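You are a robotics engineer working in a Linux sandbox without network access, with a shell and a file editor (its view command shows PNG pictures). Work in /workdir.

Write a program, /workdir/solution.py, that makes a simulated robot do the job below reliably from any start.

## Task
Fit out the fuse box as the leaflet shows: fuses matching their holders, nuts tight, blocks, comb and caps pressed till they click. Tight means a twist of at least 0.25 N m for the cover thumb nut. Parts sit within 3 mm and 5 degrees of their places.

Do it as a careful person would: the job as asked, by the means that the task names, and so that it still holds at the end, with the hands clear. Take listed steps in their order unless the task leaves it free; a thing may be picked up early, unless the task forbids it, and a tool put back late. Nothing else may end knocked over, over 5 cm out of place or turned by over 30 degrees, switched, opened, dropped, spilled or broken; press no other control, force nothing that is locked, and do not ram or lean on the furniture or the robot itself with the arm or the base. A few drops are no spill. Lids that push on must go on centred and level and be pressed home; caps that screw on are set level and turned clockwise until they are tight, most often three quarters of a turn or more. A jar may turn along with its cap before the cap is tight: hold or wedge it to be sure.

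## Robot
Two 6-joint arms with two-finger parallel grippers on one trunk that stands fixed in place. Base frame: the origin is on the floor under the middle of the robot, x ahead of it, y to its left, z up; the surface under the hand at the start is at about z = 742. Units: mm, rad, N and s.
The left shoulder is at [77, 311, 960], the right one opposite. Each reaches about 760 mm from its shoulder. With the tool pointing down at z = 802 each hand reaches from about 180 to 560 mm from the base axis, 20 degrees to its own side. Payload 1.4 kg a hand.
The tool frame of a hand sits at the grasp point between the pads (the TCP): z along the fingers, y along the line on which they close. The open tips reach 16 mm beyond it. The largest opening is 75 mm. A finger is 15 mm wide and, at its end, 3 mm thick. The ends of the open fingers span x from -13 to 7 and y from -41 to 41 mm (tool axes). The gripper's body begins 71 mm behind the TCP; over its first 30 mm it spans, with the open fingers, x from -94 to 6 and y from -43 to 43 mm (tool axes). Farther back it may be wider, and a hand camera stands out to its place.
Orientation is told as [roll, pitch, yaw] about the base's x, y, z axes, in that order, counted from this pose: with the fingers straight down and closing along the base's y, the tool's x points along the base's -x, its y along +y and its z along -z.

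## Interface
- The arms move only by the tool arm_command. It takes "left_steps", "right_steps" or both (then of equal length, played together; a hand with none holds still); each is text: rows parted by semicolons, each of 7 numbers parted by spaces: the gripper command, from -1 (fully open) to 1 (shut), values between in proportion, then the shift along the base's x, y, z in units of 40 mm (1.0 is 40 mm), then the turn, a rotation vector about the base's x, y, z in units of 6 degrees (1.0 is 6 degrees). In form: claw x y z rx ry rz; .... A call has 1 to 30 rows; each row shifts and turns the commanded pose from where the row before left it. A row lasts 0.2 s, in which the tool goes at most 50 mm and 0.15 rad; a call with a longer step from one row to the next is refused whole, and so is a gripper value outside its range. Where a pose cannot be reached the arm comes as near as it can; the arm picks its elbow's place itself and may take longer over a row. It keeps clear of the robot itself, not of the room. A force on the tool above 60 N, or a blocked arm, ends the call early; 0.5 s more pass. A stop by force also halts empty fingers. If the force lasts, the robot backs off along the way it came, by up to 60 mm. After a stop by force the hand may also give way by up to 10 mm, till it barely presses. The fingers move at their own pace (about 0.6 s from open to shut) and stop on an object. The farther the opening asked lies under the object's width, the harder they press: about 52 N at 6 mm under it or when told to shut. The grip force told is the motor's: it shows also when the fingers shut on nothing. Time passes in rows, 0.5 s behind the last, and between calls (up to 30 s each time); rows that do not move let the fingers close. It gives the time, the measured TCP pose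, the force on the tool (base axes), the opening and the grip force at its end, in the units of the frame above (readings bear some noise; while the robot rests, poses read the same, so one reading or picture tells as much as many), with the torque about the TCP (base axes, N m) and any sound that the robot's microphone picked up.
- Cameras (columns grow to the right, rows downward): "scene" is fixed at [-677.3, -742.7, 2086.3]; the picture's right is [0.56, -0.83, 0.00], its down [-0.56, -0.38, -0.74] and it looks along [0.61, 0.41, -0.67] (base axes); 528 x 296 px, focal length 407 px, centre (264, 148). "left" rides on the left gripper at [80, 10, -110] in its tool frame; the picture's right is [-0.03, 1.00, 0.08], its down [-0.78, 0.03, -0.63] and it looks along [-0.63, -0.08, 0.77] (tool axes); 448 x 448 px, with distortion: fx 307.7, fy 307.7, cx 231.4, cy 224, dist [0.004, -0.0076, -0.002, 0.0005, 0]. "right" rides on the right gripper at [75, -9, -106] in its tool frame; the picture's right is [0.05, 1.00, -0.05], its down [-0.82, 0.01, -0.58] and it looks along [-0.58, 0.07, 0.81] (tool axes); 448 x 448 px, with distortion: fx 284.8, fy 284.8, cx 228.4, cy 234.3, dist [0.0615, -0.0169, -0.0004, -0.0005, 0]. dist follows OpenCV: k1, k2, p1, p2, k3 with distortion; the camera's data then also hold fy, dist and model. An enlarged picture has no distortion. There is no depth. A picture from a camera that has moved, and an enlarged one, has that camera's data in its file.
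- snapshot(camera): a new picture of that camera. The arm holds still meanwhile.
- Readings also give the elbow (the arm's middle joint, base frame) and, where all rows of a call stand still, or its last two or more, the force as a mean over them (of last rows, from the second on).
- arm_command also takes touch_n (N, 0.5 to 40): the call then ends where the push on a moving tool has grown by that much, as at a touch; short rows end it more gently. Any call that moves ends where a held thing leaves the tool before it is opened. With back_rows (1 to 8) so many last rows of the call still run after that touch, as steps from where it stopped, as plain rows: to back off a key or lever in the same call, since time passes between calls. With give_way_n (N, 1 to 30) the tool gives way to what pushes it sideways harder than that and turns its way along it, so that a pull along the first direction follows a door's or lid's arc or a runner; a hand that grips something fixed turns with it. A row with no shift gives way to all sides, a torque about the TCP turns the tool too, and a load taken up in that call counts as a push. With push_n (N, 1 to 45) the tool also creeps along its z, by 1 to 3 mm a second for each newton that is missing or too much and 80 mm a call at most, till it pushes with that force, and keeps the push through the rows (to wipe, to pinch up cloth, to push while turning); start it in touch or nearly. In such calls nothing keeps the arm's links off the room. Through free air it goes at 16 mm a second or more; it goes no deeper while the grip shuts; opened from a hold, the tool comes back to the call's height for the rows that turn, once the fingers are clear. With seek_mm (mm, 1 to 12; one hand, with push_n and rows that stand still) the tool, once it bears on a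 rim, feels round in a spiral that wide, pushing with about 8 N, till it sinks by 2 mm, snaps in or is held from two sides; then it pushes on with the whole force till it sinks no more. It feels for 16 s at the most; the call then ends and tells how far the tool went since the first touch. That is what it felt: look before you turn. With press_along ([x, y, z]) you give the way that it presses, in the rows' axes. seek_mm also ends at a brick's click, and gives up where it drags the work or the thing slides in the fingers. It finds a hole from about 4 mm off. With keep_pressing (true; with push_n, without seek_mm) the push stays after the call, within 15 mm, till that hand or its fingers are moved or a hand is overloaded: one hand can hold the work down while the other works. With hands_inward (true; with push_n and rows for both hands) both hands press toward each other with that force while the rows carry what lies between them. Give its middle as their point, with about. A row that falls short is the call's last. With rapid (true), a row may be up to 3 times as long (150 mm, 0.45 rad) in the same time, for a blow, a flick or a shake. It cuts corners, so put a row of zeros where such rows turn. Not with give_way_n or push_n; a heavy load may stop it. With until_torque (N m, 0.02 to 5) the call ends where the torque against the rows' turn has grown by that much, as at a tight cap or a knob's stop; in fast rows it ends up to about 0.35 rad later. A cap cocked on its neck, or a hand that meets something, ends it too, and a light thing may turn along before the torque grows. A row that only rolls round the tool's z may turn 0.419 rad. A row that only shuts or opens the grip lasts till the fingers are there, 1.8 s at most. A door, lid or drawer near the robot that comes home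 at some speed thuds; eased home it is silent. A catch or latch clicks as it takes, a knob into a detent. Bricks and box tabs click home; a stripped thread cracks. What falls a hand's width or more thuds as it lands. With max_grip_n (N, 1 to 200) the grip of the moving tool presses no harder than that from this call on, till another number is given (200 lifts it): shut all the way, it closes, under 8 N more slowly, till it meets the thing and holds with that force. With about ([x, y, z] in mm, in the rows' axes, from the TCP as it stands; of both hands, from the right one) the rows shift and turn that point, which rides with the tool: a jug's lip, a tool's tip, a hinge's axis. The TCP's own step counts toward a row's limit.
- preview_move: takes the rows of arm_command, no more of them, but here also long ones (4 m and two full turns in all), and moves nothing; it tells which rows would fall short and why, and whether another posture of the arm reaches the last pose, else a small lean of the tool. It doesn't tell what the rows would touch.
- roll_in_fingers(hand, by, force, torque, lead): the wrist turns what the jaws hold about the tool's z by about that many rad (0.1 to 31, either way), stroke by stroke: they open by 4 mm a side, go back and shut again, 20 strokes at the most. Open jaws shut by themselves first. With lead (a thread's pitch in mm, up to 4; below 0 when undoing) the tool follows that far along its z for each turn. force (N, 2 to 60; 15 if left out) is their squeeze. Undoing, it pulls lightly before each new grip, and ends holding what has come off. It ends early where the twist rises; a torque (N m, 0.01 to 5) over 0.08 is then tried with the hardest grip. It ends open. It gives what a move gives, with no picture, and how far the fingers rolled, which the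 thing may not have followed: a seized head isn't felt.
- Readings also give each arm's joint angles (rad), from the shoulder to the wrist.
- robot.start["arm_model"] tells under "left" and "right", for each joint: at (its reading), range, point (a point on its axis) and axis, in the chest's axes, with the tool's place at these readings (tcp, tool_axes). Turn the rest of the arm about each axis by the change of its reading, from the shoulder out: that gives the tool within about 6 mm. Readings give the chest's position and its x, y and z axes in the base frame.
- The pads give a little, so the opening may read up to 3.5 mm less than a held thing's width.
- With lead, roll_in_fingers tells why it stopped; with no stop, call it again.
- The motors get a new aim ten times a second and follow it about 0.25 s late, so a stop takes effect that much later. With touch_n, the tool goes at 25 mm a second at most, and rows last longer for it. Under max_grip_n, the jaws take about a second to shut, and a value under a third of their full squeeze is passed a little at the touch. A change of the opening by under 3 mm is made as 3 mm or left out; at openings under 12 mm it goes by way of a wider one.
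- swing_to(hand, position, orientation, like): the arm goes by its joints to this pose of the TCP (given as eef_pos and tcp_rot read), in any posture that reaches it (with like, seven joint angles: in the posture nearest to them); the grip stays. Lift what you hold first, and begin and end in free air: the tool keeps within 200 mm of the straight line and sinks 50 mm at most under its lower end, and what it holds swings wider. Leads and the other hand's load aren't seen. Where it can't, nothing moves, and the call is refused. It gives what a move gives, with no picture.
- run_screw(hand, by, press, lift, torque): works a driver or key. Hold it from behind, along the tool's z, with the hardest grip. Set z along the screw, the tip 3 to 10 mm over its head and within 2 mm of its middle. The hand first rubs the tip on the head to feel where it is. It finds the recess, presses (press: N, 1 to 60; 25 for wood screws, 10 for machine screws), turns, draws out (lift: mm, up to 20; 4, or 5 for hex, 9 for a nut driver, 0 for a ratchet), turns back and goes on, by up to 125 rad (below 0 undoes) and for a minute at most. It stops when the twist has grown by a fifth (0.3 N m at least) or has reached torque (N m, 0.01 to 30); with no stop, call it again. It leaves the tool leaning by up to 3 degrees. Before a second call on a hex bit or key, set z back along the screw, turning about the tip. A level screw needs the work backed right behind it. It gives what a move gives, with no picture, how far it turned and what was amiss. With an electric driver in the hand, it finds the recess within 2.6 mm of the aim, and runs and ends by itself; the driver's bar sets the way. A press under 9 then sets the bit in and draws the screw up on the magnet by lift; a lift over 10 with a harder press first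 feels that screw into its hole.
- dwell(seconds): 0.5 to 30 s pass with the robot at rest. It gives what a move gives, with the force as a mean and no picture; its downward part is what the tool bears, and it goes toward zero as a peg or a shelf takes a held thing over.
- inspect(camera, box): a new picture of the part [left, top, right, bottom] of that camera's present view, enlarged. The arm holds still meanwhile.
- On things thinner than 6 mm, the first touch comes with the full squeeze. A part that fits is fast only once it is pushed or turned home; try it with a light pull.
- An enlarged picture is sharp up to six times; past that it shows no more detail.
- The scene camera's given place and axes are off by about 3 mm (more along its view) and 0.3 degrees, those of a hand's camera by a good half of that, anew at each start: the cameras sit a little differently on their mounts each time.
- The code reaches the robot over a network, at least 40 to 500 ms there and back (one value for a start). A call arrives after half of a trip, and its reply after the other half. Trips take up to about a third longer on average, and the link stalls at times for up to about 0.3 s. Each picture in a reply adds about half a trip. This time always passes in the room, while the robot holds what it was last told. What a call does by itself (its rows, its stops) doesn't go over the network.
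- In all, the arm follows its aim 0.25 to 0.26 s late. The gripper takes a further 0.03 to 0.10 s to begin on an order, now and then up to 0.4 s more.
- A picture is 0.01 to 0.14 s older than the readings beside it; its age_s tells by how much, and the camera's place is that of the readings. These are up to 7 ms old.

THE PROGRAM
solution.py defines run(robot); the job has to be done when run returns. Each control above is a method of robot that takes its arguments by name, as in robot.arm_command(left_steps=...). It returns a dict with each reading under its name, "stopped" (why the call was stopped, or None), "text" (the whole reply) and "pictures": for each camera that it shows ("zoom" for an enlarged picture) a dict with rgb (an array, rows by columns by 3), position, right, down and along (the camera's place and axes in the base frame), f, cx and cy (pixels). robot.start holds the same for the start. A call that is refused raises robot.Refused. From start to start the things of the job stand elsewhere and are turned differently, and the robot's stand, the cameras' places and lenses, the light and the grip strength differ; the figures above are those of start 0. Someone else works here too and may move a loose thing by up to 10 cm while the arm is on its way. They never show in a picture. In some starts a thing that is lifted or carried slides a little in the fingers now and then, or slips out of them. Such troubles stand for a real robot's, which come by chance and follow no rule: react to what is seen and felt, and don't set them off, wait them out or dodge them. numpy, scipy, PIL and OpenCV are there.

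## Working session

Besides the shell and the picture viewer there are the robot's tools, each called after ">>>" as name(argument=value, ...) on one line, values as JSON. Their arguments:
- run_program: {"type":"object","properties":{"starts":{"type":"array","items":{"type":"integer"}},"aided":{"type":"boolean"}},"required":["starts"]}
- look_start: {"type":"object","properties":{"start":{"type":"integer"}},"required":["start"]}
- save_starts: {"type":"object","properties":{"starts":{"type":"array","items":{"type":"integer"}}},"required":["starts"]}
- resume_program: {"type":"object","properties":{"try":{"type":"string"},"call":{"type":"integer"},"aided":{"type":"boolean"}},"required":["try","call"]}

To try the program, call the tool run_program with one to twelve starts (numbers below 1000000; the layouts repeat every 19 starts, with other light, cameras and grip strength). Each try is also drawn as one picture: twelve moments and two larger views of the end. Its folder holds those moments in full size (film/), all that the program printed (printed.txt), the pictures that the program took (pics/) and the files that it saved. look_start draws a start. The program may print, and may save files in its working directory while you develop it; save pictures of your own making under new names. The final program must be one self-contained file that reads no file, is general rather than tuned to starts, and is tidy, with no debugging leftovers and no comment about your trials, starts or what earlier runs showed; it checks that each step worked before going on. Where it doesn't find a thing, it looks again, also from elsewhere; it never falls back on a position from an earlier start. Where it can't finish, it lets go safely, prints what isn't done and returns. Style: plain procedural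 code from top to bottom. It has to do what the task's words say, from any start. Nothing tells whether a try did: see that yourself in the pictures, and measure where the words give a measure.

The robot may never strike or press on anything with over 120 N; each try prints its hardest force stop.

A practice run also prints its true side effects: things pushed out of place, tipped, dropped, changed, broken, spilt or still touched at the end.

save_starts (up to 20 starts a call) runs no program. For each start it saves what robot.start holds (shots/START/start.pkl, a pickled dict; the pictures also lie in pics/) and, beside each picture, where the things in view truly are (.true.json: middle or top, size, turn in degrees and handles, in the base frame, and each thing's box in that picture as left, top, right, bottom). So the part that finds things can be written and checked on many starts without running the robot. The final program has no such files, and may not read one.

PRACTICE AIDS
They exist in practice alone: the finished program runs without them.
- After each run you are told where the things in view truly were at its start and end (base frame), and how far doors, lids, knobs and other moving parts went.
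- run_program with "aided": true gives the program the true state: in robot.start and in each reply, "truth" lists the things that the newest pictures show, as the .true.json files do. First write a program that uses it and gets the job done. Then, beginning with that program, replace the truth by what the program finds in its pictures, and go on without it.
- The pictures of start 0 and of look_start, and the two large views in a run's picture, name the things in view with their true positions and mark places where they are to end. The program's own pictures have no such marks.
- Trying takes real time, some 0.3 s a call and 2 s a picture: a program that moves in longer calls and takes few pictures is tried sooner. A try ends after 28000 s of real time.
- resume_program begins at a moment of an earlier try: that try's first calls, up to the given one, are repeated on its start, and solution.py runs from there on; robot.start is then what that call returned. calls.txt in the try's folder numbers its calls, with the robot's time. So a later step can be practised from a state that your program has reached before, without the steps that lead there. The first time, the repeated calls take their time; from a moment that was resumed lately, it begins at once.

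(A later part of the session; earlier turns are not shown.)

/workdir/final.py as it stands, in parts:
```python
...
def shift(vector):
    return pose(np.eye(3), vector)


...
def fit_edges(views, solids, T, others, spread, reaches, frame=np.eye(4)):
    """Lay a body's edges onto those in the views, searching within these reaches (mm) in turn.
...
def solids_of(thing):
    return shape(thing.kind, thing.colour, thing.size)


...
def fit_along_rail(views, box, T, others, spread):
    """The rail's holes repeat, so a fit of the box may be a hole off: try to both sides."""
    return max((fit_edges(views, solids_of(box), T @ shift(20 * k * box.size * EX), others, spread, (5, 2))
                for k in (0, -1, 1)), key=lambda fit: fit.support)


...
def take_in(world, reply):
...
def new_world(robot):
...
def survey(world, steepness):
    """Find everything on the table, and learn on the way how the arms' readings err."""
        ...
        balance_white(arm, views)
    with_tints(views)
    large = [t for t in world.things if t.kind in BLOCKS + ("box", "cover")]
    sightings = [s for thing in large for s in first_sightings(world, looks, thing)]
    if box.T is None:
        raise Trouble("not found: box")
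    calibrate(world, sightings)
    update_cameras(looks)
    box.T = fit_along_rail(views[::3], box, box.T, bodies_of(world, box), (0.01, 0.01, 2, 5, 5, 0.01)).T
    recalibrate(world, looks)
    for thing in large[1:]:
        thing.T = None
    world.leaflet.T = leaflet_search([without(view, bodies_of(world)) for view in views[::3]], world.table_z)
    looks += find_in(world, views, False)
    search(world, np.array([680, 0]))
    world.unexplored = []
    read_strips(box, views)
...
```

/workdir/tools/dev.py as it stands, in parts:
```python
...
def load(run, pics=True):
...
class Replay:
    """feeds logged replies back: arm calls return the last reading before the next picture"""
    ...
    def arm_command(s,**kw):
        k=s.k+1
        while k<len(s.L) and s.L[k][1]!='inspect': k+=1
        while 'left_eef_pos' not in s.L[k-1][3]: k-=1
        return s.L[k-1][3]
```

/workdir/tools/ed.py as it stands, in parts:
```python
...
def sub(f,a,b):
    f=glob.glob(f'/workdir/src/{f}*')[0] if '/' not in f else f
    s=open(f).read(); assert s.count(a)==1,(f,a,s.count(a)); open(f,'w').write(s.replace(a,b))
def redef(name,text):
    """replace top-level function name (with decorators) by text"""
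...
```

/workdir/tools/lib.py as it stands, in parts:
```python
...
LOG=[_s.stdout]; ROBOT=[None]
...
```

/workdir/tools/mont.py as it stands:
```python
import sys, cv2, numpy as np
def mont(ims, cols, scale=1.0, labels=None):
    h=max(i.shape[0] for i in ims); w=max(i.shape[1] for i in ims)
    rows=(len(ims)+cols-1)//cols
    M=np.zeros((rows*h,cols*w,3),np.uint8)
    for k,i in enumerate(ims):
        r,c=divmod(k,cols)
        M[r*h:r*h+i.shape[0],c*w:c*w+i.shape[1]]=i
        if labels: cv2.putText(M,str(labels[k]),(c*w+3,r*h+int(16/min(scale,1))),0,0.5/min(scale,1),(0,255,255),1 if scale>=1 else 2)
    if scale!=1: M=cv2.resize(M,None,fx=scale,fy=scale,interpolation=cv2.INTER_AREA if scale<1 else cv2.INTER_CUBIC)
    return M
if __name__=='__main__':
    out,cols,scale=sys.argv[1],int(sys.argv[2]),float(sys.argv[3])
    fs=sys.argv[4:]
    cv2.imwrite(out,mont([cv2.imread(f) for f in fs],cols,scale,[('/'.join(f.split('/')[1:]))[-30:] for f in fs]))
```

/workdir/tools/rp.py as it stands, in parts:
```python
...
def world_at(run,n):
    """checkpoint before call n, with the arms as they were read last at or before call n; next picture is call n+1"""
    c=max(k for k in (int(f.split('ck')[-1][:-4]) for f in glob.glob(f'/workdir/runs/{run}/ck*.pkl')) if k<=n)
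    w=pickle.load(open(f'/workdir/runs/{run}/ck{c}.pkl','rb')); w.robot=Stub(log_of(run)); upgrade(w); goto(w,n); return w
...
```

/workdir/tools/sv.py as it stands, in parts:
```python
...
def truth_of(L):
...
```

View /tmp/a.png

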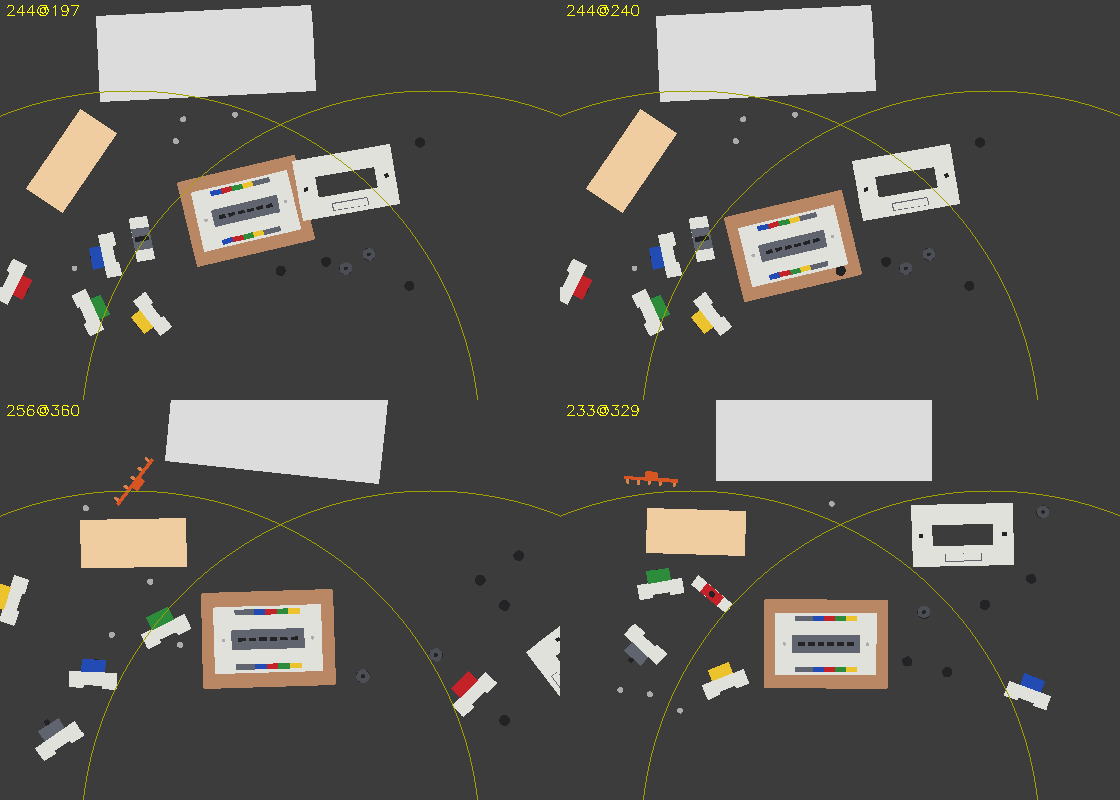

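```bash
cd /workdir && tools/lg.sh 043_start244 0 197 'box|calib' | cut -c1-150; cat src/e_calib.py; sed -n '/^def fit_widely/,$p' src/c_fit.py
```

```text
122  calibrated 967.4 734.7 
122  calibrated 965.4 735.2 
160 box ('yellow', 'green', 'red', 'blue') [93, 93, 151] 
197  calibrated 963.3 740.4 
197  calibrated 961.7 736.6 
197 box SLIDE 69.8 ('left', array([ 0.49,  0.11, -0.87])) 


# ---------------------------------------------------------------------------
# Calibration: the arms' errors, the table's height and the kit's size follow from seeing the same things often
# ---------------------------------------------------------------------------
HALF_TURN = spin(EZ, math.pi)


def solids_of(thing):
    return shape(thing.kind, thing.colour, thing.size)


def name_of(thing):
    return f"{thing.colour} {thing.kind}" if thing.colour in COLOURS else thing.kind


def centre_of(thing, T=None):
    return apply(thing.T if T is None else T, middle_of(solids_of(thing)))


def bodies_of(world, but=None):
    """The things whose places are known, but for one; with the box goes all that is seated in it."""
    return [(solids_of(t), t.T) for t in world.things
            if t.T is not None and t is not but and (t.seat is None or but is not world.box)]


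def corners_at(thing, T):
    return apply(T, corners_of(solids_of(thing)))


def on_table(world, thing, T):
    return corners_at(thing, T)[:, 2].min() < world.table_z + 8


def true_camera(arm, errors, q):
    return nudged(true_tool(arm.hand, errors, q) @ arm.mount, errors[..., -6:])


def sighting(look, thing, fit):
    """A thing's fitted pose in the camera's frame, with the weights that its errors deserve."""
    T = inverse(look[0].camera) @ fit.T
    wobble = np.kron(np.diag([0.0006, 0.2]), T[:3, :3].T)
    wobble[3:, :3] = 0.0006 * T[:3, :3].T @ np.cross(np.eye(3), T[:3, 3]).T
    covariance = 2 * np.linalg.inv(fit.information) + wobble @ wobble.T
    return Record(view=look[0], thing=thing, T=pose(T[:3, :3], T[:3, 3] / thing.size),
                  weights=np.linalg.cholesky(np.linalg.inv(covariance)).T)


def calibrate(world, sightings):
    things = [t for t in world.things if any(s.thing is t for s in sightings)]
    centres, count = np.array([centre_of(t) for t in things]), len(ERROR_SPREAD)
    centres[:, 2] = world.table_z
    rests = shift(-centres) @ np.array([t.T for t in things])
    spread = np.concatenate([ERROR_SPREAD, ERROR_SPREAD, [20, 0.1], [100, 100, 1] * len(things)])
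    x = np.concatenate([arm.errors for arm in world.arms] + [np.zeros(2 + 3 * len(things))]) / spread

    def unpack(x):
        left, right, rise, growth, moves = np.split(x * spread, 2 * count + np.array([-count, 0, 1, 2]), -1)
        moves = moves.reshape(len(x), -1, 3)
        places = pose(rot(EZ, moves[..., 2]), centres + moves * (1, 1, 0) + rise[..., None] * EZ)
        poses = places @ pose(rests[:, :3, :3], rests[:, :3, 3] * (1 + growth[..., None]))
        return (left, right), world.table_z + rise, world.size * (1 + growth), poses

    def misfits(x):
        errors, _, size, poses = unpack(x)
        parts = []
        for arm, e in zip(world.arms, errors):
            own = [s for s in sightings if s.view.arm is arm]
            seen = np.array([s.T for s in own])
            cameras = true_camera(arm, e[:, None], np.array([s.view.q for s in own]))
            which = [[t is s.thing for t in things].index(True) for s in own]
            off = difference(cameras @ pose(seen[:, :3, :3], seen[:, :3, 3] * size[..., None]), poses[:, which])
            parts.append(times(np.array([s.weights for s in own]), off))
            usual_error = difference(arm_chain(arm.hand, JOINT_USUAL)[0], true_tool(arm.hand, e[:, None], JOINT_USUAL))
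            parts.append(usual_error / np.repeat([1, 4], 3))
        return np.concatenate(parts, 1)

    for tolerance in (100, 50, 20, 10, 5, 3, 2, 2):
        values = misfits(np.vstack([x, x + 1e-4 * np.eye(len(x))]))
        trust = 1 / (1 + (values[0] ** 2).mean(1, keepdims=True) / tolerance ** 2) ** 0.75
        slopes = (1e4 * (values[1:] - values[0]) * trust).reshape(len(x), -1)
        x = x - np.linalg.solve(slopes @ slopes.T + np.eye(len(x)), slopes @ (values[0] * trust).ravel() + x)
    errors, table_z, size, poses = unpack(x[None])
    world.table_z, world.size = table_z.item(), round(size.item(), 4)
    for arm, e in zip(world.arms, errors):
        arm.errors = e[0]
    for thing, T in zip(things, poses[0]):
        thing.T = T
    for thing in world.things:
        thing.size = world.size
    log(None, 'misfit', len(values[0]), np.percentile(np.sqrt((values[0] ** 2).mean(1)), [50, 90]))


def fit_along_rail(views, box, T, others, spread):
    """The rail's holes repeat, so a fit of the box may be a hole off: try to both sides."""
    return max((fit_edges(views, solids_of(box), T @ shift(20 * k * box.size * EX), others, spread, (5, 2))
                for k in (0, -1, 1)), key=lambda fit: fit.support)


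def first_sightings(world, looks, thing):
    """Find a large thing while the cameras' places are still rough: the sightings that agree best with each other."""
    solids, found = solids_of(thing), []
    for look in looks:
        guesses = [g for rest in range(len(resting_poses(thing.kind, solids)))
                   for g in colour_search(look[:1], thing, rest, world.table_z, 2)]
        for guess in sorted(guesses, key=lambda g: -g.colour)[:2]:
            if guess.colour > 0.4:
                fit = fit_edges(look[:1], solids, guess.T, [], (3, 3, 5, 8, 8, 15), (10, 6, 3, 2))
                if thing.kind == "box":
                    fit = fit_along_rail(look[:1], thing, fit.T, [], (3, 3, 3, 4, 4, 8))
                found.append(Record(look=look, fit=fit, rest=guess.rest, score=guess.colour * fit.support ** 2))

    def agreeing(lead):
        return [f for f in found if f.rest == lead.rest and f.fit.support > 0.45
                and length(f.fit.T[:3, 3] - lead.fit.T[:3, 3]) < 70
                and min(length(difference(f.fit.T, T)[:3]) for T in (lead.fit.T, lead.fit.T @ HALF_TURN)) < 15 * DEG]

    group = max(map(agreeing, found), key=lambda g: sum(f.score ** 2 for f in g), default=[])
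    if group:
        lead = max(group, key=lambda f: f.score)
        thing.T = laid_flat(world, thing, lead.fit.T)
    for f in group:
        if length(difference(f.fit.T, thing.T)[:3]) > 90 * DEG:
            signs = np.tile(np.diag(HALF_TURN)[:3], 2)
            f.fit.T, f.fit.information = f.fit.T @ HALF_TURN, f.fit.information * np.outer(signs, signs)
    return [sighting(f.look, thing, f.fit) for f in group]


def laid_flat(world, thing, T):
    """The pose nearest to T in which the thing rests on the table."""
    upward = T[:3, np.abs(T[2, :3]).argmax()]
    T = pose(rot(np.cross(upward * np.sign(upward[2]), EZ)), centre_of(thing, T)) @ shift(-centre_of(thing, T)) @ T
    return shift((world.table_z - apply(T, corners_of(solids_of(thing)))[:, 2].min()) * EZ) @ T


def further_sightings(world, looks, thing):
    sightings, solids = [], solids_of(thing)
    for look in looks:
        seen = apply(inverse(look[0].camera), centre_of(thing))
        if length(seen) < 560 and seen[2] > 0.5 * length(seen):
            fit = fit_edges(look, solids, thing.T, bodies_of(world, thing), (2, 2, 2, 5, 5, 8), (4, 1.5))
            if fit.support > 0.45 and fit.seen > 50:
                sightings.append(sighting(look, thing, fit))
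    return sightings


def update_cameras(looks):
    for view in itertools.chain(*looks):
        view.camera = true_camera(view.arm, view.arm.errors, view.q)


# ---------------------------------------------------------------------------
# Finding things with calibrated cameras
# ---------------------------------------------------------------------------
def without(view, bodies):
    """The view with the tints of these bodies hidden."""
    covered = outline_mask(view, [(solids, inverse(view.camera) @ T) for solids, T in bodies], 1)
    return Record(**{**vars(view), "tints": np.where(covered, np.uint8(HIDDEN), view.tints)})


def candidates(world, views, thing, upright, level):
    """Places where the thing may lie, at this level over the table, rated by the tints and edges of the views; best first."""
    solids, found, large = solids_of(thing), [], thing.kind in LARGE
    known = [(solids_of(t), t.T) for t in world.things if t.T is not None and not (level and t.kind in LARGE)]
    views = [without(view, known) for view in views[::3 if large else 1]]
    for rest in range(1 if upright else len(resting_poses(thing.kind, solids))):
        found += colour_search(views, thing, rest, world.table_z + level, 5 + len(views) // 2 if upright else 5)
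    if level:
        heights = surroundings(world)[TIGHT]
        found = [guess for guess in found if abs(headroom(heights, apply(guess.T, outline_points(thing)))) < 9]
    for guess in found:
        reaches = (16, 10, 5, 2.5) if large else (7, 4, 2)
        spread = (5, 5, 8, 10, 10, 3) if level else (0.2, 0.2, 8, 10, 10, 0.3)
        fit = fit_edges(guess.views[:4], solids, guess.T, bodies_of(world), spread, reaches)
        guess.T, guess.support, guess.score = fit.T, fit.support, fit.support * math.sqrt(guess.colour)
    return sorted((f for f in found if f.score > (0.3 if level else 0.15)), key=lambda f: -f.score)
def fit_widely(views, solids, T, others, spread, reaches, frame=np.eye(4)):
    """Like fit_edges; but while the picture gives little support, it starts anew from poses off to all sides."""
    best = fit_edges(views, solids, T, others, spread, reaches, frame)
    steps = np.diag(3 * np.multiply(spread, np.repeat([DEG, 1], 3))) @ np.kron(np.eye(2), frame[:3, :3].T @ T[:3, :3])
    for step, sign in itertools.product(steps[np.greater(spread, 0.5)], (1, -1)):
        if best.support < 0.55:
            fit = fit_edges(views, solids, nudged(T, sign * step), others, spread, reaches, frame)
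            best = fit if fit.support > best.support + 0.08 else best
    return best
```

```bash
cd /workdir && cat tools/sv.py; cat tools/dev_solution.py; ls tools
```

```text
from lib import *
import time,pickle,os
MIX=float(os.environ.get('MIX',0))
STARTS=(1,2,3,4,5,6,7,8,9,29,11,12)
def truth_of(L):
    out=[]
    for e in L:
        t=e[3].get('truth',[]); t=t['things'] if isinstance(t,dict) else t
        for a in t:
            old=[b for b in out if b['name']==a['name'] and (np.linalg.norm(np.subtract(a['centre'],b['centre']))<10 or not('cap' in a['name'] or 'nut' in a['name']))]
            for b in old: out.remove(b)
            out.append(a)
    return out
def survey_views(s):
    L=load(f'/workdir/runs/008_start{s}'); r=L[0][3]
    arms={h:Record(hand=h,errors=np.zeros(39),mount=inverse(read_pose(r,h))@campose(r['pictures'][h])) for h in HANDS}
    views=[]
    for n,name,kw,r in L:
        if 'left_eef_pos' in r: last=r
        if name=='inspect':
            p=r['pictures']['zoom']; a=arms[kw['camera']]; C=campose(p)
            views.append(Record(image=cv2.GaussianBlur(p['rgb'],(0,0),.7),f=p['f'],centre=np.array([p['cx'],p['cy']])-.5,camera=C,arm=a,q=(1-MIX)*arm_joints(a.hand,C@inverse(a.mount))[0]+MIX*read_joints(last,a.hand),riders=[(gripper_shape(75),inverse(a.mount))]))
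    for a in arms.values():
        px=np.concatenate([v.image[::4,::4].reshape(-1,3) for v in views if v.arm is a]); px=px[px.max(1)<245]; px=px[px.min(1)>np.percentile(px.min(1),92)]
        a.gains=1/np.median(px/px.mean(1,keepdims=True),0).astype(np.float32)
    for v in views: v.tints=tint_map(v)
    return arms,views,truth_of(L)
PAL=np.array([(70,50,40),(255,255,255),(130,130,140),(0,0,0),(0,0,255),(255,0,0),(0,200,0),(255,255,0),(255,120,0),(220,170,120),(90,0,90)],np.uint8)[:,::-1]
def bgr(v): return np.ascontiguousarray(v.image[:,:,::-1].clip(0,255).astype(np.uint8))
def draw(view,bodies,z=1):
    im=cv2.resize(bgr(view),None,fx=z,fy=z,interpolation=cv2.INTER_CUBIC); B=[(s,inverse(view.camera)@T) for s,T in bodies]
    for i,(s,T) in enumerate(B):
        e=edge_samples(view,s,T,B[:i]+B[i+1:]+view.riders,3)
        for u in e.at: cv2.circle(im,tuple(((u+.5)*z-.5).round().astype(int)),0 if z<2 else 1,(255,0,255),-1)
    return im
NAME={'box':'fuse box base','cover':'fuse box cover','rack':'fuse rack','isolator':'isolator block','holder':'{} fuse holder','fuse':'{} cartridge fuse','comb':'busbar comb','cap':'fuse cap','nut':'cover thumb nut','leaflet':'leaflet'}
def err(t,tr):
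    c=[np.array(a['centre']) for a in tr if a['name']==NAME[t.kind].format(t.colour)]
    if t.T is None: return np.full(3,999.)
    return min((centre_of(t)-a for a in c),key=length,default=np.full(3,np.nan))
def surveyed(d,tints=False):
    w,looks=pickle.load(open(d+'/survey.pkl','rb'))
    for v in itertools.chain(*looks):
        v.image=cv2.imdecode(v.image,1)
        if tints: v.tints=tint_map(v)
    return w,looks
def stage1(d):
    """world and looks after the first calibration (cached)"""
    import lib; from dev import Replay
    f=d+'/stage1.pkl'
    if not os.path.exists(f):
        class Stop(Exception): pass
        def stop(world,views,thorough): raise Stop(views)
        old=lib.find_in,lib.look_from; lib.find_in=stop; lib.look_from=lambda w,*a,**k:take_in(w,w.robot.arm_command()); w=new_world(Replay(d)); LOG[0]=open(os.devnull,'w')
        try: survey(w)
        except Stop as e: views=e.args[0]
        lib.find_in,lib.look_from=old; w.robot=None; LOG[0]=_sys.stdout
        for v in views: v.image=cv2.imencode('.jpg',v.image,[cv2.IMWRITE_JPEG_QUALITY,98,cv2.IMWRITE_JPEG_SAMPLING_FACTOR,cv2.IMWRITE_JPEG_SAMPLING_FACTOR_444])[1]; v.tints=None
        pickle.dump((w,views),open(f,'wb'))
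    w,views=pickle.load(open(f,'rb'))
    for v in views: v.image=cv2.imdecode(v.image,1)
    return w,with_tints(views)
import sys as _sys
def aligned(w,tr):
    """errors of the things after the best rigid match to the truth"""
    th=[t for t in w.things if t.T is not None and t.kind not in('leaflet','rack') and length(err(t,tr))<35]; A=np.array([centre_of(t) for t in th]); B=A-[err(t,tr) for t in th]
    R=Rotation.align_vectors(B-B.mean(0),A-A.mean(0))[0]; return th,R.apply(A-A.mean(0))-(B-B.mean(0)),pose(R.as_matrix(),B.mean(0))@shift(-A.mean(0))
import sys,os; sys.path[:0]=['/workdir/tools']
from sv import *
from dev import Rec
import lib,traceback
def run(robot):
    cv2.setNumThreads(1); LOG[0]=open('log.txt','w'); PICS[0]=0; robot=ROBOT[0]=Rec(robot); lib.print=lambda *a,**k:k and print(*a,**k)
    ck=open('/workdir/ck.txt').read().split(); script=ck[1:] and open('/workdir/tools/'+ck[1]).read()
    try:
        if robot.start['time']==0: lib.run(robot)
        else:
            w=upgrade(pickle.load(open('/workdir/runs/'+ck[0],'rb'))); w.robot=robot; robot.n=w.n; log(None,'resumed',*[(arm_joints(a.hand,read_pose(robot.start,a.hand))[0]-a.q)*1000 for a in w.arms])
            if script: exec(script,{**vars(lib),**globals(),'w':w})
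            else: do_job(w); clear_hands(w)
    except BaseException as e:
        traceback.print_exc(file=LOG[0]); LOG[0].flush(); print(repr(e)[:80])
    print(robot.n,lib.NT[0])
__pycache__
ba.py
blackds.py
build.py
calls.py
dev.py
dev_solution.py
dry.py
dry_rest.py
ed.py
ex.py
exstat.py
fm.py
held.py
kin1.py
lg.sh
lib.py
mkw.py
mont.py
mst2.py
mstat.py
off.py
plan_view.py
pshapes.py
rp.py
slim.py
survey0.py
sv.py
t_cal.py
t_cal2.py
t_find.py
t_lag.py
t_seat.py
x1.py
```

```bash
cd /workdir && cat tools/dev.py | sed -n '1,60p'; cat tools/lib.py; cat > /tmp/s.py <<'EOF'
import sys,glob
sys.path.insert(0,'/workdir/tools')
from rp import *
import lib; from dev import Replay
np.set_printoptions(precision=2,suppress=True,linewidth=200)
d=glob.glob('/workdir/runs/043_start244*')[0]
class Stop(Exception): pass
ofs=lib.first_sightings; ofr=lib.fit_along_rail
def fr(views,box,T,others,spread):
    r=[fit_edges(views, solids_of(box), T @ shift(20 * k * box.size * EX), others, spread, (5, 2)) for k in range(-3,4)]
    print(len(views),T[:3,3],np.array([f.support for f in r]),max(r,key=lambda f:f.support).T[:3,3])
    return ofr(views,box,T,others,spread)
lib.fit_along_rail=fr
def stop(*a): raise Stop
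lib.find_in=stop; lib.look_from=lambda w,*a,**k:take_in(w,w.robot.arm_command()); w=new_world(Replay(d)); LOG[0]=open(os.devnull,'w')
try: survey(w,0)
except Stop: pass
print(w.box.T[:3,3],[a['centre'] for a in truth_of(load(d,False)[:100]) if 'base' in a['name']])
EOF
time python3 /tmp/s.py
```

```text
import pickle, numpy as np, cv2, time
class Rec:
    """dev wrapper that logs every call"""
    def __init__(s, robot, name='log.pkl'):
        s.r=robot; s.start=robot.start; s.Refused=robot.Refused; s.f=open(name,'wb'); s.n=0
        s.put('start',{},robot.start)
    def put(s,name,kw,rep):
        d=dict(rep) if isinstance(rep,dict) else {'refused':str(rep)}
        if 'pictures' in d: d['pictures']={k:{a:(b if a!='rgb' else cv2.imencode('.jpg',b[:,:,::-1],[cv2.IMWRITE_JPEG_QUALITY,97,cv2.IMWRITE_JPEG_SAMPLING_FACTOR,cv2.IMWRITE_JPEG_SAMPLING_FACTOR_444])[1]) for a,b in v.items()} for k,v in d['pictures'].items()}
        if d.get('truth'): s.truth=d['truth']['things'] if isinstance(d['truth'],dict) else d['truth']
        d['wall']=time.time(); d['cpu']=time.process_time()
        pickle.dump((s.n,name,kw,d),s.f); s.f.flush()
    def __getattr__(s,name):
        fn=getattr(s.r,name)
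        def call(**kw):
            s.n+=1
            if s.n>3000: raise SystemExit('too many calls')
            try: rep=fn(**kw)
            except s.r.Refused as e:
                s.put(name,kw,e); raise
            s.put(name,kw,rep); return rep
        return call
def rundir(run):
    import glob,os
    return run if isinstance(run,str) and os.path.isdir(run) else glob.glob(f'/workdir/runs/{int(run):03d}_*')[0]
def decode(v):
    if v['rgb'].ndim!=3: v['rgb']=cv2.imdecode(v['rgb'],1)[:,:,::-1].copy()
    return v
def load(run, pics=True):
    out=[]
    with open(rundir(run)+'/log.pkl','rb') as f:
        while True:
            try: e=pickle.load(f)
            except (EOFError,pickle.UnpicklingError): break
            if pics:
                for k,v in e[3].get('pictures',{}).items(): decode(v)
            out.append(e)
    return out
class Replay:
    """feeds logged replies back: arm calls return the last reading before the next picture"""
    class Refused(Exception): pass
    def __init__(s,run,first=0): s.L=load(run,False); s.start=s.L[0][3]; s.k=first
    def inspect(s,**kw):
        s.k+=1
        while s.L[s.k][1]!='inspect': s.k+=1
        assert s.L[s.k][2]['camera']==kw['camera']
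        return {'pictures':{'zoom':decode(dict(s.L[s.k][3]['pictures']['zoom']))}}
    def arm_command(s,**kw):
        k=s.k+1
        while k<len(s.L) and s.L[k][1]!='inspect': k+=1
        while 'left_eef_pos' not in s.L[k-1][3]: k-=1
        return s.L[k-1][3]
import glob as _g, sys as _s
_s.path[:0]=['/workdir/tools']
for _f in sorted(_g.glob('/workdir/src/*.py')): exec(compile(open(_f).read(),_f,'exec'))
from dev import load, decode, rundir
from mont import mont
np.set_printoptions(precision=2,suppress=True,linewidth=170)
def campose(p):
    u,_,vt=np.linalg.svd(np.stack([p['right'],p['down'],p['along']],1)); return pose(u@vt,p['position'])
import time as _time
def _fmt(x):
    if isinstance(x,(float,np.floating)): return f'{x:.2f}'.replace('0.','.',1) if abs(x)<1 else f'{x:.1f}'
    if isinstance(x,np.ndarray): return '['+' '.join(f'{v:.0f}' if abs(v)>30 else f'{v:.1f}' for v in x.ravel())+']'
    return str(x)
PICS=[None]
def log(thing,*a,draw=None):
    tag=''
    if draw is not None and PICS[0] is not None:
        views,solids,T=draw; ims=[]
        for v in views:
            im=np.ascontiguousarray(v.image[:,:,::-1]); C=inverse(v.camera); e=edge_samples(v,solids,C@T,v.riders+[(s,C@P) for s,P in getattr(v,'hiding',[])],6)
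            for u in e.at: im[int(round(u[1])),int(round(u[0]))]=(255,0,255)
            ims.append(im)
        PICS[0]+=1; tag=f'#{PICS[0]}'; cv2.imwrite(f'f{PICS[0]:03d}.jpg',np.hstack(ims),[cv2.IMWRITE_JPEG_QUALITY,92,cv2.IMWRITE_JPEG_SAMPLING_FACTOR,cv2.IMWRITE_JPEG_SAMPLING_FACTOR_444])
    print(getattr(ROBOT[0],'n',''), '' if thing is None else (thing.colour[0] if isinstance(thing.colour,str) else '')+thing.kind[:4],*map(_fmt,a),tag,file=LOG[0],flush=True)
LOG=[_s.stdout]; ROBOT=[None]
def log_reply(r):
    ex=[k for k in r['text'].split('\n') if k.strip() and not k.startswith(('left_','right_','chest','time')) and 'joints allow' not in k and 'stops so far' not in k]
    if ex: log(None,'>>',*ex)
def checkpoint(w):
    import pickle
    w.n=w.robot.n; pickle.dump(Record(**{**vars(w),'robot':None}),open(f'ck{w.n}.pkl','wb'))
NT=[0]
def log_trouble(e):
    NT[0]+=1
    if NT[0]>7: raise SystemExit('too many troubles')
    import traceback
    log(None,'TROUBLE',e,'@',*[f.name for f in traceback.extract_tb(e.__traceback__)[1:]])
def upgrade(w):
    for a in w.arms:
        if len(a.errors)==39: a.errors=np.delete(a.errors,[24,25,26])
    return w
_up=upgrade
def upgrade(w):
    _up(w)
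    if not hasattr(w,'seating'):
        w.seating=None
        for t in w.things: t.grips_tried=[]; t.fast=False; t.last_seen=np.zeros(3)
    return w
_NAME={'box':'fuse box base','cover':'fuse box cover','isolator':'isolator block','holder':'{} fuse holder','fuse':'{} cartridge fuse','comb':'busbar comb','cap':'fuse cap','nut':'cover thumb nut'}
def true_off(w,t,seat):
    tr=vars(w.robot).get('truth') or []
    b=[a for a in tr if a['name']=='fuse box base']; c=[a for a in tr if a['name']==_NAME[t.kind].format(t.colour)]
    if not b or not c: return 'T?'
    want=centre_of(t,w.box.T@seat)-centre_of(w.box)
    a=min(c,key=lambda a:length(np.subtract(a['centre'],b[0]['centre'])-want))
    return 'T'+_fmt((np.subtract(a['centre'],b[0]['centre'])-want)@w.box.T[:3,:3])+str(a.get('tilt'))
1 [526.16  13.24 704.72] [0.19 0.16 0.19 0.2  0.21 0.22 0.25] [507.7   69.76 699.09]
1 [509.87  69.72 723.79] [0.35 0.39 0.41 0.45 0.42 0.63 0.36] [501.31 107.05 724.58]
1 [529.35  11.03 743.04] [0.31 0.26 0.24 0.23 0.23 0.2  0.19] [515.2   68.   746.03]
1 [512.39 106.75 726.17] [0.25 0.24 0.22 0.32 0.2  0.15 0.14] [512.52 107.23 726.69]
1 [502.26  97.08 720.74] [0.54 0.57 0.59 0.8  0.54 0.49 0.44] [503.39  97.81 719.28]
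1 [516.29 165.48 745.77] [0.23 0.15 0.16 0.26 0.18 0.19 0.16] [516.19 165.29 745.36]
1 [511.99  43.76 744.45] [0.2  0.18 0.17 0.17 0.19 0.21 0.16] [519.17   0.89 740.76]
1 [527.47  -9.77 724.66] [0.25 0.34 0.26 0.25 0.22 0.21 0.3 ] [521.67  30.48 720.94]
1 [ 542.5  -107.98  748.94] [0.36 0.41 0.47 0.56 0.36 0.28 0.28] [ 542.53 -107.89  749.16]
1 [506.06 196.43 746.52] [0.19 0.11 0.2  0.14 0.14 0.12 0.13] [523.27 211.65 748.78]
1 [519.48  64.85 740.38] [0.28 0.3  0.26 0.23 0.22 0.21 0.22] [510.87 106.7  741.1 ]
1 [ 589.04 -122.05  739.28] [0.08 0.07 0.05 0.07 0.07 0.08 0.1 ] [ 584.05 -183.68  741.86]
1 [ 587.12 -128.72  739.05] [0.25 0.27 0.22 0.26 0.23 0.19 0.17] [576.78 -91.77 745.32]
1 [ 586.28 -128.87  740.1 ] [0.18 0.2  0.24 0.25 0.22 0.27 0.25] [576.41 -91.97 745.78]
1 [ 577.18 -163.88  758.81] [0.3  0.26 0.4  0.18 0.12 0.12 0.07] [ 576.14 -142.7   755.94]
1 [ 588.36 -146.79  742.96] [0.17 0.21 0.31 0.32 0.33 0.32 0.28] [ 588.4  -125.57  739.52]
1 [ 566.65 -154.15  754.12] [0.29 0.31 0.36 0.34 0.29 0.23 0.22] [ 562.76 -135.67  755.07]
1 [ 571.14 -149.15  749.32] [0.23 0.23 0.29 0.35 0.33 0.32 0.27] [ 570.58 -149.33  749.89]
1 [535.03  30.99 739.57] [0.18 0.21 0.27 0.37 0.48 0.55 0.59] [524.26  89.93 738.95]
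1 [ 576.63 -188.99  741.29] [0.15 0.13 0.13 0.13 0.13 0.12 0.09] [ 577.3  -125.94  747.41]
1 [ 581.33 -169.61  734.12] [0.36 0.41 0.4  0.37 0.35 0.29 0.24] [ 575.46 -129.51  734.89]
1 [ 576.38 -175.95  740.03] [0.09 0.16 0.16 0.17 0.15 0.12 0.15] [ 576.07 -176.99  740.83]
30 [525.18  49.66 734.66] [0.13 0.16 0.18 0.2  0.23 0.25 0.34] [512.34 106.57 734.65]
[522.87  65.72 735.24] []
real	0m17.642s
user	0m17.338s
sys	0m0.980s
```

```bash
cd /workdir && cat tools/ed.py; python3 - <<'EOF'
import sys; sys.path.insert(0,'tools')
from ed import *
redef('fit_along_rail','''def fit_along_rail(views, box, T, others, spread, holes):
    """The rail's holes repeat, so a fit of the box may be some holes off: try to both sides."""
    return max((fit_edges(views, solids_of(box), T @ shift(20 * k * box.size * EX), others, spread, (5, 2))
                for k in range(-holes, holes + 1)), key=lambda fit: fit.support)
''')
sub('e','(3, 3, 3, 4, 4, 8))','(3, 3, 3, 4, 4, 8), 3)')
sub('h','(0.01, 0.01, 2, 5, 5, 0.01)).T','(0.01, 0.01, 2, 5, 5, 0.01), 4).T')
EOF
ls -d runs/0[34]*/ | wc -l; ls -d runs/03[5-9]*/ runs/04*/ | xargs -n1 basename | tr '\n' ' '
cat > tools/t_rail.py <<'EOF'
import sys,glob
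sys.path.insert(0,'/workdir/tools')
from rp import *
import lib; from dev import Replay
cv2.setNumThreads(1)
np.set_printoptions(precision=2,suppress=True,linewidth=200)
class Stop(Exception): pass
ofr=lib.fit_along_rail
def fr(views,box,T,others,spread,holes):
    if len(views)==1: return ofr(views,box,T,others,spread,holes)
    r=[fit_edges(views, solids_of(box), T @ shift(20 * k * box.size * EX), others, spread, (5, 2)) for k in range(-holes,holes+1)]
    print((100*np.array([f.support for f in r])).astype(int),end=' ')
    return max(r,key=lambda f:f.support)
lib.fit_along_rail=fr
def stop(*a): raise Stop
lib.leaflet_search=stop; lib.look_from=lambda w,*a,**k:take_in(w,w.robot.arm_command())
for d in sys.argv[1:]:
    print(d[5:17],end=' ')
    try:
        w=new_world(Replay(d)); LOG[0]=open(os.devnull,'w')
        c=min(int(f.split('ck')[-1][:-4]) for f in glob.glob(d+'/ck*.pkl')); w0=pickle.load(open(f'{d}/ck{c}.pkl','rb'))
        try: survey(w,0)
        except Stop: pass
        print((w.box.T[:3,3]-w0.box.T[:3,3]).round(),round(w.size-w0.size,3),flush=True)
    except Exception as e: print('skip',repr(e)[:40])
EOF
(python3 tools/t_rail.py runs/043_* > /tmp/o1 &  python3 tools/t_rail.py runs/04[12]_* runs/039_* > /tmp/o2; wait); cat /tmp/o1 /tmp/o2
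```

```text
import glob
def sub(f,a,b):
    f=glob.glob(f'/workdir/src/{f}*')[0] if '/' not in f else f
    s=open(f).read(); assert s.count(a)==1,(f,a,s.count(a)); open(f,'w').write(s.replace(a,b))
def redef(name,text):
    """replace top-level function name (with decorators) by text"""
    import ast
    for f in glob.glob('/workdir/src/*.py'):
        s=open(f).read(); L=s.split('\n')
        for n in ast.parse(s).body:
            if isinstance(n,ast.FunctionDef) and n.name==name:
                a=min([n.lineno]+[d.lineno for d in n.decorator_list])-1
                new=text.strip('\n').split('\n') if text.strip() else []
                open(f,'w').write('\n'.join(L[:a]+new+L[n.end_lineno+(0 if new else 2):])); return
    raise KeyError(name)
42
035_start194 035_start195 035_start199 035_start200 035_start201 035_start202 036_start199 037_start201 038_start194 039_start191 039_start192 039_start197 039_start203 039_start204 039_start205 039_start206 039_start207 041_start209 041_start212 041_start213 041_start214 041_start218 041_start227 042_start237 042_start246 043_start228 043_start229 043_start230 043_start231 043_start232 043_start233 043_start234 043_start236 043_start240 043_start244 043_start245 043_start256 043_start228 [35 39 45 51 64 51 44 37 33] [-2.  2. -2.] -0.003
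043_start229 [19 23 27 31 43 33 31 26 23] [-2.  2.  5.] 0.002
043_start230 [31 35 40 45 59 45 41 36 31] [-1. -1.  1.] -0.001
043_start231 [32 36 40 43 58 41 36 31 27] [-1. -1. -1.] 0.002
043_start232 [29 34 40 45 58 45 39 33 28] [-1. -1.  1.] -0.0
043_start233 [30 35 42 48 60 48 42 38 32] [-2.  0. -2.] 0.002
043_start234 [25 29 34 37 50 37 33 28 24] [-15.   5.   5.] -0.004
043_start236 [30 35 42 47 60 45 40 36 31] [-3.  0. -0.] -0.003
043_start240 [33 37 43 48 60 46 40 35 30] [-1.  8. -3.] 0.001
043_start244 [18 20 24 27 41 30 27 25 24] [-12.  34.   3.] -0.002
043_start245 [27 31 36 42 51 42 36 30 25] [-0. -1.  1.] 0.002
043_start256 [26 32 37 44 53 41 37 33 30] [ 1.  3. -0.] 0.002
041_start209 [30 36 41 45 56 45 39 33 28] [-1. -0.  1.] -0.004
041_start212 [31 36 42 46 61 45 39 34 28] [ 2. -9. -1.] -0.001
041_start213 [30 37 42 47 59 47 42 35 29] [-2. -3. -2.] 0.002
041_start214 [21 25 31 36 46 35 31 27 23] [6. 0. 0.] 0.005
041_start218 [29 35 42 47 59 46 43 36 31] [-1. -3.  1.] 0.003
041_start227 [24 29 34 39 52 40 34 29 25] [-0. -2. -0.] 0.002
042_start237 [27 33 38 45 56 43 39 34 29] [-1.  2. -5.] 0.005
042_start246 [28 33 39 42 56 43 39 33 29] [-2.  1. -1.] 0.0
039_start191 [27 30 36 40 52 40 38 33 29] [-1. -2.  1.] 0.0
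039_start192 [26 32 37 43 56 42 38 33 29] [-0. -1. -2.] -0.001
039_start197 [27 32 39 44 56 45 42 36 30] [-2.  3. -0.] -0.004
039_start203 [32 36 42 46 60 44 40 34 30] [-0.  1.  3.] -0.001
039_start204 [31 36 41 46 57 45 37 33 29] [-2. 10.  2.] -0.0
039_start205 [30 35 41 47 64 48 42 36 32] [-0.  5. -1.] 0.002
039_start206 [31 35 40 44 58 43 38 33 29] [-5.  3.  0.] -0.002
039_start207 [25 30 38 44 56 44 39 33 29] [-5.  0.  5.] -0.006
```

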